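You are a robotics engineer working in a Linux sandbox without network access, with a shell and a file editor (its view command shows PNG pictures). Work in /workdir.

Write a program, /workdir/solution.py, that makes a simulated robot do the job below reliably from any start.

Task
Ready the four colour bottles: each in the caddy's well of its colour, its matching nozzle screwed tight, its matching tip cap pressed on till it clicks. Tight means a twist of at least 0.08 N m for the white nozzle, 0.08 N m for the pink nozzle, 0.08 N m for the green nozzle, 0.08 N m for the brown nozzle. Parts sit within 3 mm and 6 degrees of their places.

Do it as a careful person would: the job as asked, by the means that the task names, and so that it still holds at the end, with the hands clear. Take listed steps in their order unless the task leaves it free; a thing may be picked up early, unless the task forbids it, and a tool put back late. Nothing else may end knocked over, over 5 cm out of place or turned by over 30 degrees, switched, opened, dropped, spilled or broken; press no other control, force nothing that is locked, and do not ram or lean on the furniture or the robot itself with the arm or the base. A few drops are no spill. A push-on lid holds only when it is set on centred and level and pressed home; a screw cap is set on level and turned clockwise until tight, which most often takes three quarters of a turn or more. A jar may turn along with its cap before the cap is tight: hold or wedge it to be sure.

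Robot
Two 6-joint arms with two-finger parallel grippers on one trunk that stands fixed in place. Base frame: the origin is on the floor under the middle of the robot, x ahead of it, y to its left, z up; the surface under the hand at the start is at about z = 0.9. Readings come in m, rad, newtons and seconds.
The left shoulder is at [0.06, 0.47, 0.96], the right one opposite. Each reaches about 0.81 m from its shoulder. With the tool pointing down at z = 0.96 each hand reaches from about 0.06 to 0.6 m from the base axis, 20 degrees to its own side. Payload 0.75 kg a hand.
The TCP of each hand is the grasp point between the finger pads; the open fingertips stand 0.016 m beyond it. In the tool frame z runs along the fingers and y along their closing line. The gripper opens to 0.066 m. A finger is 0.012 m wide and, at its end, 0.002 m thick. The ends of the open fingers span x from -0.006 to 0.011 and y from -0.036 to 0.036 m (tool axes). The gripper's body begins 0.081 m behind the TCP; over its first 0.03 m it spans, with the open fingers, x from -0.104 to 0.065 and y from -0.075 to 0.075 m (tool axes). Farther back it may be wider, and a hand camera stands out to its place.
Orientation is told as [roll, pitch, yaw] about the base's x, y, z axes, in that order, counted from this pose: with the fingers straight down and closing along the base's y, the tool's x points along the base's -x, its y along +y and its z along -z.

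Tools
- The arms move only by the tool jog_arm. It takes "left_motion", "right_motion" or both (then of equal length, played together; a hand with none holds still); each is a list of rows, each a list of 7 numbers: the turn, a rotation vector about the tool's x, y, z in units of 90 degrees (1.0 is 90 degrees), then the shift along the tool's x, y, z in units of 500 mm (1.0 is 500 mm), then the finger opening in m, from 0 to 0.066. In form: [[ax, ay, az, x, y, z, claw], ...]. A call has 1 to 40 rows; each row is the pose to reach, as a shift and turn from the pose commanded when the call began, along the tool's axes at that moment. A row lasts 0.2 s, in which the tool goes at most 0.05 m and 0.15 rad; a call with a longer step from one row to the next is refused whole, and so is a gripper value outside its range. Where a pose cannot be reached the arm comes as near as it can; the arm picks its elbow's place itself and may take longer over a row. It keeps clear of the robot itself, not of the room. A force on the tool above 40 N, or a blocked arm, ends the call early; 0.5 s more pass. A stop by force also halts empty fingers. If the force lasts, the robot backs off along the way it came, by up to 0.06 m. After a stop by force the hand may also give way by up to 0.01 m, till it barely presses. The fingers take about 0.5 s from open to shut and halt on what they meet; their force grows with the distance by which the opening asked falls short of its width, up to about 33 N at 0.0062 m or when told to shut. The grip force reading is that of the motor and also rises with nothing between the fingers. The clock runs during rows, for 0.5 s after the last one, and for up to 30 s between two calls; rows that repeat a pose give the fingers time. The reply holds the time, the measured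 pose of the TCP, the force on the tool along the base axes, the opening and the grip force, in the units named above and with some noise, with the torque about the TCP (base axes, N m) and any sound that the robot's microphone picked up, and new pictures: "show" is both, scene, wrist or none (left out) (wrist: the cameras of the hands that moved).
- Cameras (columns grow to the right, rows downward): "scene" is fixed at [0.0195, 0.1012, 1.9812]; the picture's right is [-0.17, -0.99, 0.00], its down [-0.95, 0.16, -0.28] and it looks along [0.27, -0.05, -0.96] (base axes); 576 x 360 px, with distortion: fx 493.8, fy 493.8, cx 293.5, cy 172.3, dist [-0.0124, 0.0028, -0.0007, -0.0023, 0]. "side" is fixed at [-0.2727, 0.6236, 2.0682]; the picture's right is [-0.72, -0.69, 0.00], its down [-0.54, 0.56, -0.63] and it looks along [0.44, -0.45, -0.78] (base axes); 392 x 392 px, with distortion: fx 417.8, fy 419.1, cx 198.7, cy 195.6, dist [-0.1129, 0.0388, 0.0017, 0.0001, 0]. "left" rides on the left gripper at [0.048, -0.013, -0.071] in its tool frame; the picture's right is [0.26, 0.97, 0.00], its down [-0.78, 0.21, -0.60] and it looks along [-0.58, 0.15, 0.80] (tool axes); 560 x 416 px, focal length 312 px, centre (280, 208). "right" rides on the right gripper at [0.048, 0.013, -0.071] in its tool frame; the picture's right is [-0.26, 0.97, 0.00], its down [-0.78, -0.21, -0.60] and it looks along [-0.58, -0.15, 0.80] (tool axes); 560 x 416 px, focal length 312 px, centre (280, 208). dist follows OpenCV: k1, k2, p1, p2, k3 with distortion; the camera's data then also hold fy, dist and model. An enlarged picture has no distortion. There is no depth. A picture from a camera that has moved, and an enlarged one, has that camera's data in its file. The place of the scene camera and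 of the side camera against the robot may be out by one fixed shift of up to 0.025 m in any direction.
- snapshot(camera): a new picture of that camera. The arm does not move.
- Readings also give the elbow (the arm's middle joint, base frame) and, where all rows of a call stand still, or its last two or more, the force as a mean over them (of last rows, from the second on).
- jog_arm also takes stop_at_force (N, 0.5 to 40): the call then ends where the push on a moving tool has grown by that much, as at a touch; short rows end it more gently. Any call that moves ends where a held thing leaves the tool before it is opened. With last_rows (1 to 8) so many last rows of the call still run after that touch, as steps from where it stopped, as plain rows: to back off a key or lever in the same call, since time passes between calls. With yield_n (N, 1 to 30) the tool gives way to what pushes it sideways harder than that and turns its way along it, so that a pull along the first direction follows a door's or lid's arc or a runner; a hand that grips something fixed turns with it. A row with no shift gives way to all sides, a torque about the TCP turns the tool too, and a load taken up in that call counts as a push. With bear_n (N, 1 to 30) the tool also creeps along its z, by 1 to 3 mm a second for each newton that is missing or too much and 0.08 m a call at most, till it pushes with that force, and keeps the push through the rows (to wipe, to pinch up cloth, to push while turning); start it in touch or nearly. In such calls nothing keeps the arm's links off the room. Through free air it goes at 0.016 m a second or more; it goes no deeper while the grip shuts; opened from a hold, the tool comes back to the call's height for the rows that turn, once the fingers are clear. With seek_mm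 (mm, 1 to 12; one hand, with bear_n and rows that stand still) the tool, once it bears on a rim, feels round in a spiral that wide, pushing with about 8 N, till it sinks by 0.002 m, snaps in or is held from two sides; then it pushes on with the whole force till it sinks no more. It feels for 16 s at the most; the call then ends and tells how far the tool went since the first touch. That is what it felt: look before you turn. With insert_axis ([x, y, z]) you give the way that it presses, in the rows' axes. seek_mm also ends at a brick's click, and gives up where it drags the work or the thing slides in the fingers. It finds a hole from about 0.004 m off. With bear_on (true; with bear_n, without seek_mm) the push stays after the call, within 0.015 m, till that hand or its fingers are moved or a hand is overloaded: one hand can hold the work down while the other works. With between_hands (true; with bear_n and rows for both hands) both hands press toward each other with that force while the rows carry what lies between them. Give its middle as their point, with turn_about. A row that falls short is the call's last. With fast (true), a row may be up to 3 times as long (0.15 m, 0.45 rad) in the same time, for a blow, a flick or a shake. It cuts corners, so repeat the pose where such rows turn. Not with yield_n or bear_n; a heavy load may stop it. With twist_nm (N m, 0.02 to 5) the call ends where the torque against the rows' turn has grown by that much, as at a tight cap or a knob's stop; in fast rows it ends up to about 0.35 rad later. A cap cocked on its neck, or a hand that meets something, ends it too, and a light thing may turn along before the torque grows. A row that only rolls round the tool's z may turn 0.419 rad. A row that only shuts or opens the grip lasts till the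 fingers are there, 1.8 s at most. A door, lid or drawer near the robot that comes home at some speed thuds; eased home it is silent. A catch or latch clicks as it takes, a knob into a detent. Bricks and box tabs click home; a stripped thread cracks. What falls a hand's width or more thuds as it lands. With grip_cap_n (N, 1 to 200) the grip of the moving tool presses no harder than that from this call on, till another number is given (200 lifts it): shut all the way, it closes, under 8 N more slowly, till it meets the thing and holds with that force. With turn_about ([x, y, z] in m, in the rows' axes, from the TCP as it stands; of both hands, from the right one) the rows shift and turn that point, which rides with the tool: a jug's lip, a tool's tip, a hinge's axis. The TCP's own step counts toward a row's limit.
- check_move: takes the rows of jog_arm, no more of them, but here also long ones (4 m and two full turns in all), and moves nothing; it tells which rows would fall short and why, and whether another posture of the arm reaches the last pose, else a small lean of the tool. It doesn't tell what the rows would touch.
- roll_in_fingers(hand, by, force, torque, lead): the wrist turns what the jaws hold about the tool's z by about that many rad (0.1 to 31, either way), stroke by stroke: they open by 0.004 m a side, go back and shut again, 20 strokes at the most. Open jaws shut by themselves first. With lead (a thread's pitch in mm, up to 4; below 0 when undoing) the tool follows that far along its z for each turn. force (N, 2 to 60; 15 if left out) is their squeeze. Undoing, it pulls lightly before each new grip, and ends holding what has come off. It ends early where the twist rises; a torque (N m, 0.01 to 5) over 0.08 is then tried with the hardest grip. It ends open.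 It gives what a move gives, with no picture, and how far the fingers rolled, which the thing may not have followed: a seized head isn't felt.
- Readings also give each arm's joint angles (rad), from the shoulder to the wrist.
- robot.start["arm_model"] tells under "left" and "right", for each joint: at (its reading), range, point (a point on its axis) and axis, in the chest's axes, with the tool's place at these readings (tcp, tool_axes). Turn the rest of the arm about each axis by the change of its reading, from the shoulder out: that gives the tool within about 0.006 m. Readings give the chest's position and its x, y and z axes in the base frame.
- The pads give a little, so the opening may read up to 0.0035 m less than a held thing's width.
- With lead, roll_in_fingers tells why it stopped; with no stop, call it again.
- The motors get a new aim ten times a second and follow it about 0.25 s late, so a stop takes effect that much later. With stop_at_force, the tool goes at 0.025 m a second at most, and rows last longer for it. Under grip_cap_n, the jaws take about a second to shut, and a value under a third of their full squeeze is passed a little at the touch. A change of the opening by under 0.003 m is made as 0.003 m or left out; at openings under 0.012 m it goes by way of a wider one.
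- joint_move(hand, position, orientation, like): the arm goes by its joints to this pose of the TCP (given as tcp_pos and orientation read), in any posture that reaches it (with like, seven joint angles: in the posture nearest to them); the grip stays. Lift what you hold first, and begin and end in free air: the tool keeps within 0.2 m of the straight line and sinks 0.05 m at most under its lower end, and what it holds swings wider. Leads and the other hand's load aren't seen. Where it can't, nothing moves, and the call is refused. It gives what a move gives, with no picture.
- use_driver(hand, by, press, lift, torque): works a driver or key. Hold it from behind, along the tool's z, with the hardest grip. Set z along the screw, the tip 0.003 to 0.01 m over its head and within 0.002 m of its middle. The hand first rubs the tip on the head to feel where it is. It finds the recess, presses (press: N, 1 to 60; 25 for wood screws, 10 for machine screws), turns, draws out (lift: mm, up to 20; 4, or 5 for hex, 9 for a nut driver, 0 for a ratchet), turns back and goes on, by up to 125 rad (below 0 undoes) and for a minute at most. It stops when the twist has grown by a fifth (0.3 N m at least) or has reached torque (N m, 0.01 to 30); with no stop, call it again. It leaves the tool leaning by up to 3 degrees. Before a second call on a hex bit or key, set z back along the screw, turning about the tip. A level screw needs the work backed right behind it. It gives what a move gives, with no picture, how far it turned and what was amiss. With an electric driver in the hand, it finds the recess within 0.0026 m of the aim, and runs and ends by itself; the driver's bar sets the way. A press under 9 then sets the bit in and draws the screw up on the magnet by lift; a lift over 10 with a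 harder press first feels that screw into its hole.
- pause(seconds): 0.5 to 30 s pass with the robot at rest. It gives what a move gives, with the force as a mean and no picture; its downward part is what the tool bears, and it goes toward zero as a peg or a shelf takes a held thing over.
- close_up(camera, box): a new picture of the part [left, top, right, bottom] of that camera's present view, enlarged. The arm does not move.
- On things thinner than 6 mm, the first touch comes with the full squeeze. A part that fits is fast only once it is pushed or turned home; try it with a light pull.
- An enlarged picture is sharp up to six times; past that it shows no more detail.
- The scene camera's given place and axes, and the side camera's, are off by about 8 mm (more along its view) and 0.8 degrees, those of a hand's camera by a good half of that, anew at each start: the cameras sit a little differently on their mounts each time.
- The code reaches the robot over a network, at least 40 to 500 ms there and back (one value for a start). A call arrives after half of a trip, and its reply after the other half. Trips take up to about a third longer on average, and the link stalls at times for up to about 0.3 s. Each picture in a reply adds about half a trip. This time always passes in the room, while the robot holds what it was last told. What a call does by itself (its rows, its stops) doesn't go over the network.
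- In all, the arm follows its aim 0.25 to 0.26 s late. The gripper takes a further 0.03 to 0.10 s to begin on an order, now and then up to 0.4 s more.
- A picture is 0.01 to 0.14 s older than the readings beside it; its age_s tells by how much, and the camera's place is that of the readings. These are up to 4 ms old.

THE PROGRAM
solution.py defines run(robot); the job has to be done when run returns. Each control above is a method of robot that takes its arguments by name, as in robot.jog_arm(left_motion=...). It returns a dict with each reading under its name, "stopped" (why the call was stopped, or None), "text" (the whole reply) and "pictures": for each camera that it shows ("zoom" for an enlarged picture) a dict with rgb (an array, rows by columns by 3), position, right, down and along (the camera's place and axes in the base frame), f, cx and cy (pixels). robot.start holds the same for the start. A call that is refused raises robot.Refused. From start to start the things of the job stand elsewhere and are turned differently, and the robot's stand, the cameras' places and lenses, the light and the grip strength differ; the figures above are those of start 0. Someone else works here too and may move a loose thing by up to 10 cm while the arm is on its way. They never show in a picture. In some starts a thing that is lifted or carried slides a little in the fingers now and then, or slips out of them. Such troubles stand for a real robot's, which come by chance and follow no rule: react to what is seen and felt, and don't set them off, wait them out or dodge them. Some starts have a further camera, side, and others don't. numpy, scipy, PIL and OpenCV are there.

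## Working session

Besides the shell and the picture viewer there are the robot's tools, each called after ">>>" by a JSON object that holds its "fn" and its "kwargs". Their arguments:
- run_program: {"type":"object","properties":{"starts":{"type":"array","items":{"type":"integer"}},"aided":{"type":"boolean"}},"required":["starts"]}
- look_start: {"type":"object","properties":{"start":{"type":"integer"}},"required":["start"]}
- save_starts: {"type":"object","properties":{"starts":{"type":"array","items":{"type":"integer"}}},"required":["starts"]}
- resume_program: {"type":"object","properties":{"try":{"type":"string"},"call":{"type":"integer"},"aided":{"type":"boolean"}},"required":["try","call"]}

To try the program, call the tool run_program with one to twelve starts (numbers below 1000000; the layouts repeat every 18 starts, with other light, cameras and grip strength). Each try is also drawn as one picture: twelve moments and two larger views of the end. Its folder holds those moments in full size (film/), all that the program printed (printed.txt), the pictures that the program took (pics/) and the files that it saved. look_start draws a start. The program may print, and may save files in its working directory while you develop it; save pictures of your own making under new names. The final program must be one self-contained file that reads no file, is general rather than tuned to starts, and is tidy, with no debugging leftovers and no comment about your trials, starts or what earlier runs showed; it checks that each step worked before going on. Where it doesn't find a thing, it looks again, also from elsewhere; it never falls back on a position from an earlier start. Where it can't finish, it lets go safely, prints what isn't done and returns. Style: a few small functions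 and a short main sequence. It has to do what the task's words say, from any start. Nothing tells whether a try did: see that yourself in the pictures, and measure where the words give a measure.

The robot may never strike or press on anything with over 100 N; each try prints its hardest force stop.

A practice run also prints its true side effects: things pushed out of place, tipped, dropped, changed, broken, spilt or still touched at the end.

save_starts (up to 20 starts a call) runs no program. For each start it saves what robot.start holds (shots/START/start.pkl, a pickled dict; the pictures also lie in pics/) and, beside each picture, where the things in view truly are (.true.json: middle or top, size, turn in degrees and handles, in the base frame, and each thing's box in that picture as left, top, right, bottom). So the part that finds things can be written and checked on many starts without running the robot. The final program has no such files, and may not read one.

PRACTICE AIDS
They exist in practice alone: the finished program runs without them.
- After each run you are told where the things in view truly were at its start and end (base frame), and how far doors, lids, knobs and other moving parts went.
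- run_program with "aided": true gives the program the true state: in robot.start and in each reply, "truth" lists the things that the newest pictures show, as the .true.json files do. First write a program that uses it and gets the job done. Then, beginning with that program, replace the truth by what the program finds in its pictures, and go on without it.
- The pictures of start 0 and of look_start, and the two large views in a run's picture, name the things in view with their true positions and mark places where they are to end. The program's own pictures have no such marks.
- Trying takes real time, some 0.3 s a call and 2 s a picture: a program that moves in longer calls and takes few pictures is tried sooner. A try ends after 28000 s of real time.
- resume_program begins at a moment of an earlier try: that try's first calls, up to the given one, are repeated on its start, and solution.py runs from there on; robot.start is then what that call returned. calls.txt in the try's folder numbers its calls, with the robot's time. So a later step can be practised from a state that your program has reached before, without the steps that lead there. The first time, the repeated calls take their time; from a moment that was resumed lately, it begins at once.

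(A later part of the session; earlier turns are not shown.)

```bash
cd /workdir && cat src/b_views.py src/b_views2.py
```

```text
# ---------------------------------------------------------------- pictures and edge fitting

def camera_pose(picture):
    axes = np.stack([picture["right"], picture["down"], picture["along"]], 1)
    return pose(Rotation.from_matrix(axes).as_matrix(), picture["position"])


class View:
    """A picture, the pose of its camera, and the pixels that no finger hides."""

    def __init__(self, picture, T, gains=1.0):
        self.image = cv2.GaussianBlur(np.asarray(picture["rgb"] * gains, np.float32), (0, 0), 0.7)
        self.f, self.centre, self.T = picture["f"], np.array([picture["cx"], picture["cy"]]), T
        self.free = np.ones(self.image.shape[:2], np.float32)
        self.free[:2] = self.free[-2:] = self.free[:, :2] = self.free[:, -2:] = 0
        self.inside = self.outside = np.ones_like(self.free)

    def project(self, points, T=None):
        T = self.T if T is None else T
        local = (np.asarray(points) - T[:3, 3]) @ T[:3, :3]
        return self.centre + self.f * local[..., :2] / np.maximum(local[..., 2:], 0.005)

    def hide(self, points):
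        """Mark what lies behind the hull of these points as hidden."""
        hull = cv2.convexHull(np.clip(self.project(points), -2e4, 2e4).astype(np.int32))
        cv2.fillConvexPoly(self.free, hull, 0)
        cv2.polylines(self.free, [hull], True, 0, int(3 + self.f / 200))

    def sees(self, pixels):
        return sample(self.free, pixels) > 0.99

    def expect(self, colour):
        """Make edges count for less unless they have this colour inside them and another outside."""
        soft = cv2.GaussianBlur(self.image, (0, 0), 1)
        light, a, b = np.moveaxis(tones(soft), -1, 0)
        if colour == "white":
            self.inside = 0.3 + 0.7 * np.exp(-(a * a + b * b) / 0.2)
        else:
            own = np.minimum(2 * likeness(soft, colour), 1).astype(np.float32)
            self.inside, self.outside = np.maximum(own, np.clip((1.95 - light) / 0.15, 0.3, 1)), 1 - 0.6 * own

    def fitness(self, pixels, across):
        return sample(self.inside, pixels - across) * sample(self.outside, pixels + across)

    def normals(self, points, tangents, T=None):
        pixels = self.project(points, T)
        along = unit(self.project(points + 1e-5 * tangents, T) - pixels + 1e-12)
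        return pixels, along[:, ::-1] * [-1, 1]

    def edges(self, pixels, normals, reach):
        """The likeliest colour edge across each outline point: its pixel and its strength."""
        steps = np.arange(-reach - 1, reach + 1.01, 0.5)
        spots = pixels[:, None] + steps[:, None] * normals[:, None]
        along = 1.5 * normals[:, None, ::-1] * [-1, 1]
        profile = np.mean([sample(self.image, spots + side * along) for side in (-1, 0, 1)], 0)
        slope = norm(profile[:, 2:] - profile[:, :-2], axis=-1)
        before, here, after = slope[:, :-2], slope[:, 1:-1], slope[:, 2:]
        strength = here * (here >= before) * (here >= after) * self.fitness(spots[:, 2:-2], 5 * normals[:, None])
        best = np.arange(len(pixels)), (strength * np.exp(-(steps[2:-2] / reach) ** 2)).argmax(1)
        a, b, c = before[best], here[best], after[best]
        offset = steps[2:-2][best[1]] + 0.5 * np.clip(0.5 * (a - c) / np.minimum(a - 2 * b + c, -1e-6), -1, 1)
        found = pixels + offset[:, None] * normals
        return found, b * (strength[best] > 0) * self.sees(found)


def sample(image, pixels):
    """The image's values at pixel positions; zero outside it."""
    flat = np.asarray(pixels, np.float32).reshape(-1, 2) - 0.5
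    grid = np.resize(flat, (-(-len(flat) // 512), 512, 2))
    values = cv2.remap(image, grid, None, cv2.INTER_LINEAR).reshape(-1, *image.shape[2:])
    return values[:len(flat)].reshape(*np.shape(pixels)[:-1], *image.shape[2:])


def tones(rgb):
    """Brightness, red against green, and green against blue; the light only shifts these."""
    logs = np.log(np.asarray(rgb, np.float32) + 8)
    return logs @ np.array([[0.17, 2, 0], [0.17, -2, 1.5], [0.17, 0, -1.5]], np.float32)


def grey_gains(views):
    """Factors for red, green and blue that make the table in these views grey."""
    pixels = np.vstack([view.image[::4, ::4].reshape(-1, 3) for view in views])
    light, a, b = tones(pixels).T
    table = pixels[(light > np.median(light)) & (np.hypot(a, b) < 0.35) & (pixels.max(1) < 245)]
    return np.median(table.mean(1, keepdims=True) / table, 0) if len(table) else np.ones(3)


def solve(residuals, size, scale):
    return least_squares(residuals, np.zeros(size), loss="cauchy", f_scale=scale, x_scale=0.01, max_nfev=8).x


class Trace:
    """Outline points of a shape, and the edges found for them in one view."""

    def __init__(self, view, points, pixels, normals, reach, weakest=4):
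        found, strength = view.edges(pixels, normals, reach)
        keep = strength > weakest
        self.view, self.shown, self.strength = view, int(view.sees(pixels).sum()), strength[keep]
        self.points, self.found, self.normals = points[keep], found[keep], normals[keep]

    def misses(self, T, camera=None):
        """Distances in pixels between those edges and the shape at pose T."""
        return ((self.view.project(apply(T, self.points), camera) - self.found) * self.normals).sum(1)


def trace_edges(view, T, points, tangents, reach, camera=None, weakest=4):
    return Trace(view, points, *view.normals(apply(T, points), tangents @ T[:3, :3].T, camera), reach, weakest)


# ---------------------------------------------------------------- the fingers

FINGER_END = np.array([0.0029, 0, 0.0163])


def finger_edges(opening):
    """Points and directions, in the tool frame, of the straight edges at the ends of both fingers."""
    lines = (([0.0049, 0.0023, 0], [0.2103, 0.4236, -1], np.linspace(0.001, 0.022, 12)),
             ([-0.0049, 0, 0], [-0.3494, 0.097, -1], np.linspace(0.001, 0.04, 16)),
             ([-0.0049, 0, 0], [1, 0, 0], np.linspace(0.0015, 0.0085, 8)))
    points = np.vstack([FINGER_END + Y * opening / 2 + a + np.outer(t, d) for a, d, t in lines])
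    tangents = np.vstack([np.tile(d, (len(t), 1)) for a, d, t in lines])
    return np.vstack([points, points * [1, -1, 1]]), np.vstack([tangents, tangents * [1, -1, 1]])


BLADE = np.array([(-4.9, 0, 0), (4.9, 0, 0), (-4.9, 2.3, 0), (4.9, 2.3, 0),
                  (-31, 7.3, -75), (-31, 11.5, -75), (16, 4.8, -53), (16, 24.7, -53)]) / 1000
KNUCKLE = np.array([(18 + 6.7 * np.cos(a), y, -64.7 + 6.7 * np.sin(a)) for a in np.arange(7) * 30 * DEG
                    for y in (7.7, 25.7)] + [(x, y, -96) for x in (-20, 25) for y in (9, 25.7)]) / 1000


def finger(block, opening, side):
    return (FINGER_END + Y * opening / 2 + block) * [1, side, 1]


def hide_fingers(view, tool, opening):
    for side, block in itertools.product((1, -1), (BLADE, KNUCKLE)):
        view.hide(apply(tool, finger(block, opening, side)))


def fit_mount(mount, shots):
    """The camera's true pose in the tool frame from (view, opening) pairs, and the share of edges that fit."""
    view, opening = shots[0]
    points, tangents = finger_edges(opening)
    across = 5 * view.normals(points, tangents, mount)[1]
    shifts = list(itertools.product(range(-10, 11), range(-10, 11), range(-12, 21))) @ mount[:3, :3].T * 0.0015
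    pixels, grey = view.project(points - shifts[:, None], mount), view.image.max(2)
    sides = sample(grey, pixels + across), sample(grey, pixels - across)
    contrast = np.clip(abs(sides[0] - sides[1]), 0, 60) * (np.minimum(*sides) < 80)
    step = np.r_[0, 0, 0, shifts[(contrast.sum(1) - 5e5 * (shifts ** 2).sum(1)).argmax()]]
    for reach in (8, 5, 3, 2):
        traces = [trace_edges(v, np.eye(4), *finger_edges(w), reach, nudged(mount, step), 15) for v, w in shots]

        def misses(x):
            return np.concatenate([t.misses(np.eye(4), nudged(mount, step + x)) for t in traces])

        step = step + solve(lambda x: np.r_[misses(x), 30 * (step + x)], 6, reach / 4)
    return nudged(mount, step), (abs(misses(np.zeros(6))) < 0.7).sum() / len(points) / len(shots)


# ---------------------------------------------------------------- the caddy

CADDY_SIZE, WELL_RADIUS = np.array([0.288, 0.09, 0.042]), 0.0232
WELLS = {colour: np.array([(k - 1.5) * 0.068, 0.0072, 0]) for k, colour in enumerate(COLOURS)}
LABEL_SIZE, LABEL_SHIFT = (0.048, 0.017), -0.0395 * Y
LABEL_RGB = dict(white=(215, 208, 205), pink=(200, 95, 130), green=(100, 150, 80), brown=(88, 65, 56))


def rectangle(centre, width, depth, step):
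    points, tangents = [], []
    for along, out, length, gap in ((X, Y, width, depth), (Y, X, depth, width)):
        count = round(length / step)
        for t, side in itertools.product((np.arange(count) + 0.5) / count - 0.5, (0.5, -0.5)):
            points.append(centre + along * t * length + out * side * gap)
            tangents.append(along)
    return np.array(points), np.array(tangents)


def caddy_edges():
    """Points and directions of the edges on the caddy's top, whose middle is the origin."""
    ring = np.array([heading(a) for a in np.arange(24) * 15 * DEG])
    lines = [rectangle(np.zeros(3), *CADDY_SIZE[:2], 0.0075)]
    for well in WELLS.values():
        lines += [(well + WELL_RADIUS * ring - 0.002 * UP, np.cross(UP, ring)),
                  rectangle(well + LABEL_SHIFT, *LABEL_SIZE, 0.004)]
    return [np.vstack(part) for part in zip(*lines)]


def caddy_spots():
    """Points on the caddy's top and the tones expected there."""
    spots = [((x, y, 0), (178, 138, 90)) for x in np.linspace(-0.136, 0.136, 5) for y in (-0.03, 0.005, 0.036)]
    for colour, well in WELLS.items():
        spots += [(well + 0.012 * heading(a * DEG), (72, 52, 34)) for a in (30, 150, 270)]
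        spots += [(well + LABEL_SHIFT + x * X, LABEL_RGB[colour]) for x in (-0.012, 0.012)]
    return np.array([s[0] for s in spots]), tones([s[1] for s in spots])


CADDY_EDGES, CADDY_SPOTS = caddy_edges(), caddy_spots()


def caddy_pose(x, y, yaw):
    return pose(turn(UP * yaw), (x, y, TABLE + CADDY_SIZE[2]))


def search_caddy(view, middle, span, yaws):
    """The caddy's pose within span of middle at which the colours match best."""
    spots, expected = CADDY_SPOTS
    steps = np.arange(-span, span + 1e-6, 0.006)
    places = np.array([(middle[0] + x, middle[1] + y, 0) for x in steps for y in steps])
    image, best = tones(view.image), (None, -1.0)
    for yaw in yaws:
        pixels = view.project(places[:, None] + apply(caddy_pose(0, 0, yaw), spots))
        seen = view.sees(pixels)[..., None]
        count = seen.sum(1, keepdims=True) + 1e-6
        a, b = ((t - (t * seen).sum(1, keepdims=True) / count) * seen for t in (sample(image, pixels), expected))
        match = (a * b).sum((1, 2)) / np.sqrt((a * a).sum((1, 2)) * (b * b).sum((1, 2)) + 1e-6)
        match *= np.minimum(count.ravel() / (0.7 * len(spots)), 1)
        if match.max() > best[1]:
            best = caddy_pose(*places[match.argmax(), :2], yaw), match.max()
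    return best[0]


def trace_caddy(view, caddy):
    """Let the caddy's edges settle on a view from a rough pose; returns the edges that fit, or None, and its pose."""
    settled = caddy
    for reach in (10, 7, 5, 3, 2, 1.5):
        trace = trace_edges(view, settled, *CADDY_EDGES, reach)
        if len(trace.points) < 60:
            return None, caddy
        settled = nudged(settled, solve(lambda x: trace.misses(nudged(settled, x)), 6, reach / 4))
    good = abs(trace.misses(settled)) < 0.6
    trace.points, trace.found, trace.normals = trace.points[good], trace.found[good], trace.normals[good]
    return trace if good.sum() > max(120, 0.62 * trace.shown) else None, caddy


# ---------------------------------------------------------------- bottles, nozzles and caps

class Shape:
    """A solid of revolution about z, made of convex pieces given as (height, radius) in mm.

    It can rest at the given tilts (degrees). A grip is (height, width, depth in the fingers, opening) in mm.
    Set loosely in its place it overlaps its seat by sunk, and made fast it goes deeper by draw (mm).
    """

    def __init__(self, name, pieces, tilts=(0,), grips=(), sunk=0, draw=0):
        ring = np.array([heading(a) for a in np.arange(40) * 9 * DEG])
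        self.pieces = [np.vstack([ring * r + UP * z for z, r in piece]) / 1000 for piece in pieces]
        self.name, self.tilts, self.points = name, np.array(tilts) * DEG, np.vstack(self.pieces)
        self.radius, _, self.length = self.points.max(0)
        self.grips, self.sunk, self.draw = np.array(grips) / 1000, sunk / 1000, draw / 1000
        self.drums = np.array([(p[:, 2].min(), p[:, 2].max(), p[:, 0].max()) for p in self.pieces])

    def resting(self, spot, tilt, azimuth):
        """Its pose when it rests with its middle over the spot."""
        T = pose(turn(UP * azimuth) @ turn(Y * tilt))
        return shifted(T, spot - np.r_[self.middle(T)[:2], self.foot(T)])

    def foot(self, T):
        return apply(T, self.points)[:, 2].min()

    def distance(self, T, points):
        """How far the points lie outside it."""
        local = (points - T[:3, 3]) @ T[:3, :3]
        out, z = norm(local[:, :2], axis=1), local[:, 2]
        return np.min([np.maximum(out - r, np.maximum(low - z, z - high)) for low, high, r in self.drums], 0)

    def middle(self, T):
        return apply(T, UP * self.length / 2)

    def outline(self, view, T, count=160):
        """Points of the silhouette, their pixels and their outward normals."""
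        flats = [view.project(apply(T, piece)).astype(np.float32) for piece in self.pieces]
        hulls = [cv2.convexHull(flat, returnPoints=False).ravel() for flat in flats]
        step = max(2.0, sum(cv2.arcLength(f[h], True) for f, h in zip(flats, hulls)) / count)
        found = []
        for k, (piece, flat, a) in enumerate(zip(self.pieces, flats, hulls)):
            b = np.roll(a, -1)
            marks = np.r_[0, np.cumsum(norm(flat[b] - flat[a], axis=1))]
            at = np.arange(step / 2, marks[-1], step)
            edge = np.searchsorted(marks, at) - 1
            share = ((at - marks[edge]) / np.diff(marks)[edge])[:, None]
            points = piece[a[edge]] * (1 - share) + piece[b[edge]] * share
            pixels, clear = view.project(apply(T, points)), np.ones(len(at), bool)
            for other in (f[h] for j, (f, h) in enumerate(zip(flats, hulls)) if j != k):
                clear &= np.array([cv2.pointPolygonTest(other, p, True) < -1 for p in pixels.tolist()], bool)
            found.append((points[clear], pixels[clear], unit(flat[b] - flat[a])[edge][clear, ::-1] * [1, -1]))
        return [np.vstack(part) for part in zip(*found)]

    def hide(self, view, T):
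        for piece in self.pieces:
            view.hide(apply(T, piece))


BOTTLE = Shape("bottle", [[(0, 19.4), (3, 22.5), (92.8, 22.5), (94.8, 21.5), (103.9, 10.1)],
                          [(103.9, 10.9), (117, 10.9), (119, 10.2)]],
               (0, 90), [(113, 21.8, 6.5, 34), (72, 45, 10, 60)], 30)
NOZZLE = Shape("nozzle", [[(0, 14.85), (0.3, 15), (15, 15), (15.7, 14.3)], [(15.7, 7.2), (33.7, 5.15)],
                          [(33.7, 2.96), (42.7, 2.96), (44.8, 1.83)]],
               (0, 114, 90), [(9, 30, 6, 42), (9, 30, 5, 36)], 8.3, 4.5)
CAP = Shape("tip cap", [[(0, 6.5), (16.3, 6.5), (17.3, 5.97), (19, 3)]],
            (0, 90), [(9.5, 13, 4.5, 22), (9.5, 13, 3, 18)], 9.8, 1)

RESTING = (0.02, 0.02, 0.4, 0.01, 0.01, 0.003)
SEATED = (0.02, 0.02, 0.4, 0.002, 0.002, 0.002)
ASKEW = (0.2, 0.2, 0.4, 0.01, 0.01, 0.005)
GRIPPED = (0.03, 0.1, 0.03, 0.003, 0.001, 0.003)


def fit_shape(shape, view, T, slack=RESTING, axes=np.eye(3), widest=0.004):
    """Let a shape's outline settle on a view; returns its pose and the share of the outline that fits.

    Slack tells how far it may turn about and shift along the given axes; widest, how far edges are looked for.
    """
    middle, step = pose(p=shape.middle(T)), np.zeros(6)
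    pixel = norm(shape.middle(T) - view.T[:3, 3]) / view.f

    def moved(x):
        return middle @ pose(turn(axes @ x[:3]), axes @ x[3:]) @ inv(middle) @ T

    for reach in np.r_[np.geomspace(widest, 0.0004, 6), 0.0004]:
        trace = Trace(view, *shape.outline(view, moved(step)), max(1.5, reach / pixel), 1.5)
        sure = np.minimum((trace.strength - 1.5) / 5, 1)
        for _ in range(3):
            misses = np.array([trace.misses(moved(x)) * pixel for x in step + np.eye(7, 6, -1) * 1e-5])
            slopes = (misses[1:] - misses[0]) / 1e-5
            weighted = slopes * sure * (reach / 0.002) / (reach ** 2 / 4 + 4 * misses[0] ** 2)
            step -= np.linalg.solve(weighted @ slopes.T + np.diag(np.power(slack, -2.0)),
                                    weighted @ misses[0] + step / np.square(slack))
    good = abs(trace.misses(moved(step))) < max(0.7, 0.00025 / pixel)
    return moved(step), sure[good].sum() / max(trace.shown, 30)


HUES = dict(pink=-18, brown=21, green=128, board=214)


def likeness(rgb, colour):
    """How much (0 to 1) pixels look like the colour."""
    light, a, b = np.moveaxis(tones(rgb), -1, 0)
    if colour == "white":
        return np.exp(-(a * a + b * b) / 0.03) * np.clip((light - 2.1) / 0.2, 0, 1)
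    off = np.angle((a + 1j * b) * np.exp(-1j * HUES[colour] * DEG))
    return np.exp(-(off / 0.35) ** 2) * np.clip(np.hypot(a, b) / 0.15 - 0.8, 0, 1)


def colour_of(shape, view, T):
    """The colour that the shape's lower half shows toward the camera, or None."""
    side = unit(apply(inv(T), view.T[:3, 3]) * [1, 1, 0] + 1e-9) * shape.radius * 0.8
    points = [turn(UP * a) @ side + UP * h * shape.drums[0, 1]
              for a in np.linspace(-0.9, 0.9, 9) for h in np.linspace(0.12, 0.6, 9)]
    pixels = view.project(apply(T, points))
    shown = sample(view.image, pixels)[view.sees(pixels)]
    shares = {c: likeness(shown, c).sum() / max(len(shown), 10) * (0.5 if c == "white" else 1) for c in COLOURS}
    return max(shares, key=shares.get) if max(shares.values()) > 0.2 else None


def lattice(span, step, across=X, along=Y):
    steps = np.arange(-(span // step), span // step + 1) * step
    return np.array([across * a + along * b for a in steps for b in steps])


def rough_poses(shape, view, poses, shifts):
    """The poses, each at its best few shifts, ranked by the contrast across their outlines."""
    ranked = []
    for T in poses:
        points, _, normals = shape.outline(view, T, 50)
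        pixels = view.project(apply(T, points) + shifts[:, None])
        across = normals * shape.radius / 8 * view.f / norm(shape.middle(T) - view.T[:3, 3])
        contrast = norm(sample(view.image, pixels - across) - sample(view.image, pixels + across), axis=-1)
        seen = view.sees(pixels - across) & view.sees(pixels + across)
        votes = np.sqrt(np.minimum(contrast * view.fitness(pixels, across) / 50, 1))
        score = (votes * seen).sum(1) / (seen.sum(1) + 15)
        for _ in range(1 + 3 // len(poses)):
            ranked.append((score.max(), shifted(T, shifts[score.argmax()])))
            score[norm(shifts - shifts[score.argmax()], axis=1) < shape.radius / 3] = 0
    return [T for score, T in sorted(ranked, key=lambda entry: -entry[0])]


def recognise(shape, view, poses, span, slack=RESTING, axes=np.eye(3), plane=(X, Y)):
    """Of these poses, shifted in a plane by up to span, the one that fits best, and the share that fits."""
    starts = []
    for T in rough_poses(shape, view, poses, lattice(span, shape.radius / 7, *plane)):
        if len(starts) < 5 and all(len(poses) == 1 or angle(T[:3, 2], other[:3, 2]) > 0.3 for other in starts):
            starts.append(T)
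    return best_fit(fit_shape(shape, view, T, slack, axes, shape.radius / 4) for T in starts)


def best_fit(fits):
    return max(fits, key=lambda fit: fit[1])


def fit_near(shape, view, T, slack=RESTING, axes=np.eye(3)):
    return best_fit(fit_shape(shape, view, T, slack, axes, widest) for widest in (0.001, 0.004))


def fit_askew(shape, view, fit):
    """A fit of a resting shape, or a clearly better one in which it leans on something."""
    other = fit_near(shape, view, fit[0], ASKEW) if fit[1] < 0.85 else fit
    return other if other[1] > fit[1] + 0.12 else fit


def recognise_resting(shape, view, spot, span):
    """The best fit of a shape that rests, in any of its ways, within span of a spot."""
    return best_fit(recognise(shape, view, [shape.resting(spot, tilt, azimuth * DEG)
                                            for azimuth in range(0, 360, 10 if tilt else 360)], span)
                    for tilt in shape.tilts)
```

```bash
cd /workdir && cat src/e_maps.py src/f_scene.py
```

```text
# ---------------------------------------------------------------- maps of the table

CELL, BOARD = 0.002, 0.008
GRID = np.stack(np.meshgrid(np.arange(0.14, 0.8, CELL), np.arange(-0.8, 0.66, CELL), [0], indexing="ij"), -1)[:, :, 0]


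def cells(points):
    """The indices of the map cells under these points."""
    index = np.round((np.asarray(points) - GRID[0, 0])[..., :2] / CELL).astype(int)
    return tuple(np.clip(index, 0, np.subtract(GRID.shape[:2], 1)).T)


def disc(radius):
    return cv2.getStructuringElement(cv2.MORPH_ELLIPSE, (2 * round(radius / CELL) + 1,) * 2)


def blurred(layer, radius):
    return cv2.GaussianBlur(layer, (0, 0), radius / CELL)


def overlay(views, measure, height, spread=0.0, quantile=0.5):
    """A measure of the pictures laid on the level plane at this height, as the views agree on it."""
    layers = []
    for view in views:
        pixels = view.project(GRID + UP * height)
        seen = sample(cv2.erode(view.free, np.ones((7, 7))), pixels) > 0.99
        layer = cv2.dilate(sample(measure(view.image).astype(np.float32), pixels) * seen, disc(spread))
        layers.append(np.where(seen, layer, np.nan))
    rank = np.round((np.isfinite(layers).sum(0) - 1) * quantile - 0.01).astype(int)
    return np.nan_to_num(np.take_along_axis(np.sort(layers, 0), rank[None], 0)[0])


def edginess(image):
    return np.hypot(*np.gradient(cv2.GaussianBlur(tones(image)[..., 0], (0, 0), 1.5)))


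def map_boards(views):
    """Where the blue boards lie."""
    blue = overlay(views, lambda image: likeness(image, "board"), TABLE + BOARD, quantile=0.7) > 0.4
    blue = cv2.morphologyEx(blue.astype(np.uint8), cv2.MORPH_OPEN, disc(0.006))
    boards = np.zeros_like(blue)
    for contour in cv2.findContours(blue, cv2.RETR_EXTERNAL, cv2.CHAIN_APPROX_SIMPLE)[0]:
        box = cv2.minAreaRect(contour)
        if 0.12 < min(box[1]) * CELL and max(box[1]) * CELL < 0.26:
            cv2.fillConvexPoly(boards, cv2.boxPoints(box).round().astype(np.int32), 1)
    return boards


def map_clutter(views, known):
    """Where other things stand: whatever shows edges in most views outside the known region, and all behind it."""
    busy = (overlay(views, edginess, TABLE, 0.012, 0.35) > 0.011) & ~known
    busy = cv2.morphologyEx(busy.astype(np.uint8), cv2.MORPH_OPEN, disc(0.012))
    return np.maximum.accumulate(cv2.erode(busy, disc(0.008)), 0)


def likely_spots(views, shape, colour, boards, region, level):
    """The places in a region that look most like a thing of this size and colour, best first."""
    height, size = level + min(shape.radius, 0.016), shape.radius
    layer = overlay(views, lambda image: likeness(image, colour), height)
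    busy = np.minimum(overlay(views, edginess, height, size / 2) / 0.015, 1) * (1 - cv2.dilate(boards, disc(0.01)))
    if colour == "white":
        layer *= np.maximum(cv2.erode(boards, disc(0.004)), 0.5 * busy)
    layer, busy = blurred(layer, size * 0.6), blurred(busy, size * 0.6)
    ring = [(heading(a)[:2] * (size * 2 + 0.012) / CELL).round().astype(int) for a in np.arange(12) * 30 * DEG]
    score = layer - np.sort([np.roll(layer + 0.3 * busy, step, (0, 1)) for step in ring], 0)[7]
    score[~region] = -1
    while score.max() > 0.03:
        spot = GRID.reshape(-1, 3)[score.argmax()]
        score[norm(GRID - spot, axis=-1) < size * 2] = -1
        yield spot


# ---------------------------------------------------------------- what is where

def slab(front, back, counts):
    """Points that fill the solid between two rectangles, each (x0, x1, y0, y1, z) in mm."""
    layers = [np.add(front, np.subtract(back, front) * t ** 1.6) for t in np.linspace(0, 1, counts[2])]
    return np.array([(x, y, z) for x0, x1, y0, y1, z in layers
                     for x in np.linspace(x0, x1, counts[0]) for y in np.linspace(y0, y1, counts[1])]) / 1000


FINGER = np.vstack([slab((-2, 7.8, 0, 2.3, 16.3), (-16, 19, 5, 25, -37), (3, 2, 8)),
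                    slab((-24, 28, 6, 26, -48), (-30, 22, 7, 28, -68), (3, 2, 2))])
PALM = np.vstack([slab((-27, 24, -75, 75, -78), (-27, 24, -75, 75, -105), (4, 9, 2)),
                  slab((40, 65, -26, 26, -74), (40, 65, -26, 26, -97), (2, 4, 2)),
                  slab((-106, -70, -24, 24, -86), (-112, -40, -24, 24, -128), (4, 4, 3)),
                  slab((-30, 24, -24, 24, -125), (-35, 35, -35, 35, -230), (3, 3, 5))])
CADDY_BOX = np.array(list(itertools.product((-0.5, 0.5), (-0.5, 0.5), (-1, 0)))) * CADDY_SIZE


def bulk(arm, q, opening):
    """Points on the hand and forearm in this posture, and the room that each of them wants."""
    T, elbow, wrist = forward(arm.shoulder, q, links=True)
    hand = np.vstack([FINGER + Y * opening / 2, (FINGER + Y * opening / 2) * [1, -1, 1], PALM])
    points = np.vstack([apply(T, hand), np.linspace(wrist, elbow, 6)])
    return apply(arm.base(arm.offsets), points), np.r_[np.minimum((FINGER_END[2] - hand[:, 2]) / 12, 0.008), [0.05] * 6]


class Part:
    """A bottle, nozzle or tip cap; its pose is None while it is not known."""

    def __init__(self, shape, colour, seat):
        self.shape, self.colour, self.seat = shape, colour, seat
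        self.T, self.last_seen, self.seated, self.done = None, None, False, False
        self.turned, self.presses = 0, 0

    def __str__(self):
        return f"{self.colour} {self.shape.name}"

    @property
    def middle(self):
        return self.shape.middle(self.T)

    def expected_in(self, view):
        if self.shape is not BOTTLE:
            view.expect(self.colour)
        return view

    def lose(self):
        self.T, self.last_seen, self.seated, self.done, self.turned = None, self.middle, False, False, 0


class Scene:
    """The arms, the caddy, the parts, and maps of everything else."""

    def __init__(self, robot):
        self.arms = [Arm(robot, "right"), Arm(robot, "left")]
        self.caddy, self.parts, self.bumps = None, {}, []
        self.boards = np.zeros(GRID.shape[:2], np.uint8)
        self.clutter = np.ones(GRID.shape[:2]), np.zeros(GRID.shape[:2])
        for colour in COLOURS:
            seat = None
            for shape in (BOTTLE, NOZZLE, CAP):
                seat = self.parts[shape, colour] = Part(shape, colour, seat)

    @property
    def front(self):
        """An x from which on there is table."""
        return GRID[self.boards > 0][:, 0].min() if self.boards.any() else self.caddy[0, 3] - 0.1

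    def known(self, but=None):
        return [part for part in self.parts.values() if part.T is not None and part is not but]

    def other(self, arm):
        return self.arms[self.arms[0] is arm]

    def by_distance(self, point):
        return sorted(self.arms, key=lambda arm: norm(arm.shoulder - point))

    def floor(self, points):
        return TABLE + BOARD * self.boards[cells(points)]

    def from_caddy(self, points):
        """How far the points lie beside the caddy."""
        return norm(np.maximum(abs(apply(inv(self.caddy), points)) - CADDY_SIZE / 2, 0)[..., :2], axis=-1)

    def ground(self, point):
        """The height at which a thing rests at this point."""
        return self.floor(point) if self.from_caddy(point) else self.caddy[2, 3]

    def place_of(self, part):
        """The pose at which a part is to be set down."""
        top = (apply(self.caddy, WELLS[part.colour]) if part.seat is None
               else apply(part.seat.T, UP * part.seat.shape.length))
        return pose(p=top - UP * part.shape.sunk)

    def fast(self, part):
        """The pose of a seated part when it and all below it are fast."""
        below = self.caddy[2, 3] if part.seat is None else self.fast(part.seat)[2, 3] + part.seat.shape.length
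        return pose(p=[*part.middle[:2], below - part.shape.sunk - part.shape.draw])

    def gaps(self, points, wanted, but=None):
        """The least gaps, beyond what is wanted, from these points to the clutter, table, caddy and each part."""
        side, top = (layer[cells(points)] for layer in self.clutter)
        gaps = [(np.maximum(side, points[:, 2] - top) - wanted).min(),
                (points[:, 2] + 0.0005 - self.floor(points) - wanted).min() * 4, 1]
        if self.caddy is not None:
            local = apply(inv(self.caddy), points) + UP * CADDY_SIZE[2] / 2
            gaps[2] = ((abs(local) - CADDY_SIZE / 2).max(1) - wanted).min()
        for part in self.known(but):
            near = norm(points - part.T[:3, 3], axis=1) < part.shape.length + wanted + 0.04
            gaps.append((part.shape.distance(part.T, points[near]) - wanted[near]).min() if near.any() else 1)
        return np.array(gaps)

    def crowding(self, gaps, but):
        """The cost of these gaps. Things whose bounds are only guessed or that would roll aside may be overlapped."""
        firm = np.array([False, True, True] + [part.seated or part.shape is BOTTLE for part in self.known(but)])
        if gaps[firm].min() < -0.003:
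            return np.inf
        return 6 * np.exp(-max(gaps.min(), 0) / 0.003) + np.maximum(-gaps, 0) @ np.where(firm, 3000, 700)

    def mask(self, view, part):
        """Hide in a view what stands in front of a part."""
        eye = view.T[:3, 3]
        for other in self.known(part):
            if other is not part.seat and (other.seat is part and other.seated
                                           or norm(other.middle - eye) < norm(part.middle - eye)):
                other.shape.hide(view, other.T)
        if part.shape is BOTTLE and part.seated:
            view.hide(apply(part.T, BOTTLE.pieces[0].clip(None, [1, 1, BOTTLE.sunk + 0.004])))
        return view


# ---------------------------------------------------------------- planning

BACK_OFF = 0.045


def backed(tool, by=BACK_OFF):
    return tool @ pose(p=-UP * by)


def spun(T, spin):
    return T @ pose(turn(UP * spin))


class Hold:
    """A way to hold a shape: the fingers close across its axis and lean away from it. H is its pose in the tool."""

    def __init__(self, grip, lean, roll, rank=0):
        height, self.width, depth, self.opening = grip
        self.H = inv(pose(leaning(0, lean, roll), UP * height) @ pose(p=UP * depth - FINGER_END))
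        self.lean, self.cost = lean, 0.5 * lean + 2.5 * rank


def holds(shape):
    return [Hold(grip, lean * DEG, roll, rank) for rank, grip in enumerate(shape.grips)
            for lean in range(0, 121, 15) for roll in (0, np.pi)]


def effort(scene, arm, tools, opening, part):
    """What it costs to work at these tool poses: much near things and limits, endless where it cannot be done."""
    postures = [arm.reach(T) for T in tools]
    slack = min(map(arm.leeway, postures))
    if slack < 0.04:
        return np.inf
    gaps = np.min([scene.gaps(*bulk(arm, q, opening), part) for q in postures[:2]], 0)
    bumps = sum(norm(between(tools[0], bump) * [1, 1, 1, 7, 7, 7]) < 0.6 for bump in scene.bumps)
    return scene.crowding(gaps, part) + 2 * np.exp(-slack / 0.15) + 0.15 * abs(postures[0][3]) + 15 * bumps


def best_way(scene, arm, part, T, hold):
    """The cheapest tool pose at which the arm has the part, at pose T, in this hold; and its cost."""
    tools = [spun(T, spin) @ inv(hold.H) for spin in np.arange(0, 360, 15) * DEG]
    ways = [(effort(scene, arm, [G, backed(G), shifted(G, UP * (part.shape.sunk + 0.018))], hold.opening, part), G)
            for G in tools if G[2, 2] < 0.1]
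    return min(ways, key=lambda way: way[0], default=(np.inf, None))


def costs(scene, part, T, choices):
    """The cost of each (arm, hold) that works for the part at pose T."""
    ways = {(arm, hold): best_way(scene, arm, part, T, hold)[0] + hold.cost for arm, hold in choices}
    return {choice: cost for choice, cost in ways.items() if cost < np.inf}


def best_move(start, end):
    return min(((start[choice] + end[choice], choice) for choice in start if choice in end),
               key=lambda move: move[0], default=(np.inf, None))


def free_spots(scene, part):
    """Level places with much room around them, for both arms and near the part."""
    spots = GRID[::10, ::10].reshape(-1, 3) + UP * TABLE
    spots = spots[(spots[:, 0] > scene.front + 0.02) & (abs(spots[:, 1]) < 0.55) & (spots[:, 0] < 0.55)]
    ring = np.array([heading(a) for a in np.arange(8) * 45 * DEG]) * (part.shape.length / 4 + 0.015)
    spots = [p + UP * (scene.floor(p) - TABLE) for p in spots if np.ptp(scene.floor(p + ring)) == 0]
    rooms = [scene.gaps(p + UP * np.array([[0.02], [0.1]]), np.zeros(2), part).min() for p in spots]
    chosen = []
    for span in (lambda p: max(norm(p - arm.shoulder) for arm in scene.arms), lambda p: norm(p - part.middle) / 2):
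        ranked = sorted((span(p) - 1.5 * min(room, 0.07), k) for k, (p, room) in enumerate(zip(spots, rooms))
                        if room > part.shape.radius + 0.02)
        count = len(chosen) + 3
        for _, k in ranked:
            if len(chosen) < count and all(norm(spots[k] - p) > 0.05 for p in chosen):
                chosen.append(spots[k])
    return chosen


def plan(scene, part):
    """The next move for a part: the arm, the hold, and a resting pose if it cannot go straight to its place."""
    choices = list(itertools.product(scene.arms, holds(part.shape)))
    start, end = costs(scene, part, part.T, choices), costs(scene, part, scene.place_of(part), choices)
    cost, choice = best_move(start, end)
    best, spots = (cost, choice, None), free_spots(scene, part) if cost > 7 else []
    for tilt in part.shape.tilts[:1 if part.shape is BOTTLE else 2]:
        for spot, azimuth in itertools.product(spots, np.arange(0, 360, 45 if tilt else 360) * DEG):
            if best[0] > 12 or not tilt:
                rest = part.shape.resting(spot, tilt, azimuth)
                cost, choice = best_move(start, costs(scene, part, rest, start))
                if cost + 3 < best[0]:
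                    cost += 2 + best_move(costs(scene, part, rest, end), end)[0]
                    best = min(best, (cost, choice, rest), key=lambda move: move[0])
    if best[1] is None:
        raise Trouble(f"there is no way to move the {part}")
    return *best[1], best[2]


def route(arm, start, end, height):
    """Postures from start to end, by the joints, with the shoulder raising the tool to this height on the way."""
    def raised(q):
        p = arm.tool_at(q)[:3, 3]
        most = np.eye(6)[1] * max(height - p[2], 0) / max(norm((p - arm.shoulder)[:2]), 0.2)
        return next((r for r in np.linspace(q - most, q, 12) if leeway(r) >= min(leeway(q), 0.12)), q)

    corners, path = [start, raised(start), raised(end), end], []
    for a, b in zip(corners, corners[1:]):
        count = int(norm((b - a) * [0.55, 0.55, 0.45, 0.3, 0.33, 0.27]) / 0.032 + 0.99)
        path += [*np.linspace(a, b, count + 1)[1:], b] if count else []
    return path or [end]


def travel(scene, arm, goal, opening=None):
    """Take the hand, and what it holds, to a pose by the lowest route that stays clear of everything."""
    if norm(scene.other(arm).tool[:3, 3] - scene.other(arm).home[:3, 3]) > 0.05 and goal is not arm.home:
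        travel(scene, scene.other(arm), scene.other(arm).home)
    start, end, routes = arm.posture, arm.reach(goal), []
    if arm.leeway(end) < 0:
        raise Trouble(f"the {arm.side} arm cannot reach {goal[:3, 3].round(3)}")
    arm.opening, arm.trim = arm.opening if opening is None else opening, np.zeros(3)

    def spare(q):
        points, wanted = bulk(arm, q, max(arm.width, arm.opening))
        if arm.held:
            load = apply(arm.tool_at(q) @ arm.hold.H, arm.held.shape.points[::4])
            points, wanted = np.vstack([points, load]), np.r_[wanted, np.zeros(len(load))]
        along = min(norm(arm.tool_at(q)[:3, 3] - T[:3, 3]) for T in (arm.tool, goal))
        return scene.gaps(points, wanted + min(along / 4, 0.025), arm.held)

    enough = np.minimum(spare(start), spare(end)).clip(None, 0) - 0.002
    for height in (0, 0.98, 1.04, 1.1, 1.16, 1.22, 1.28, 1.34):
        path = route(arm, start, end, height)
        routes.append((min((spare(q) - enough).min() for q in path), path))
        if routes[-1][0] > 0:
            break
    arm.follow([arm.tool_at(q) for q in max(routes, key=lambda entry: entry[0])[1]])
    if norm(between(arm.tool, goal)[3:]) > 0.03:
        arm.swing(arm.home)
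        raise Trouble(f"the {arm.side} arm did not get to {goal[:3, 3].round(3)}")
```

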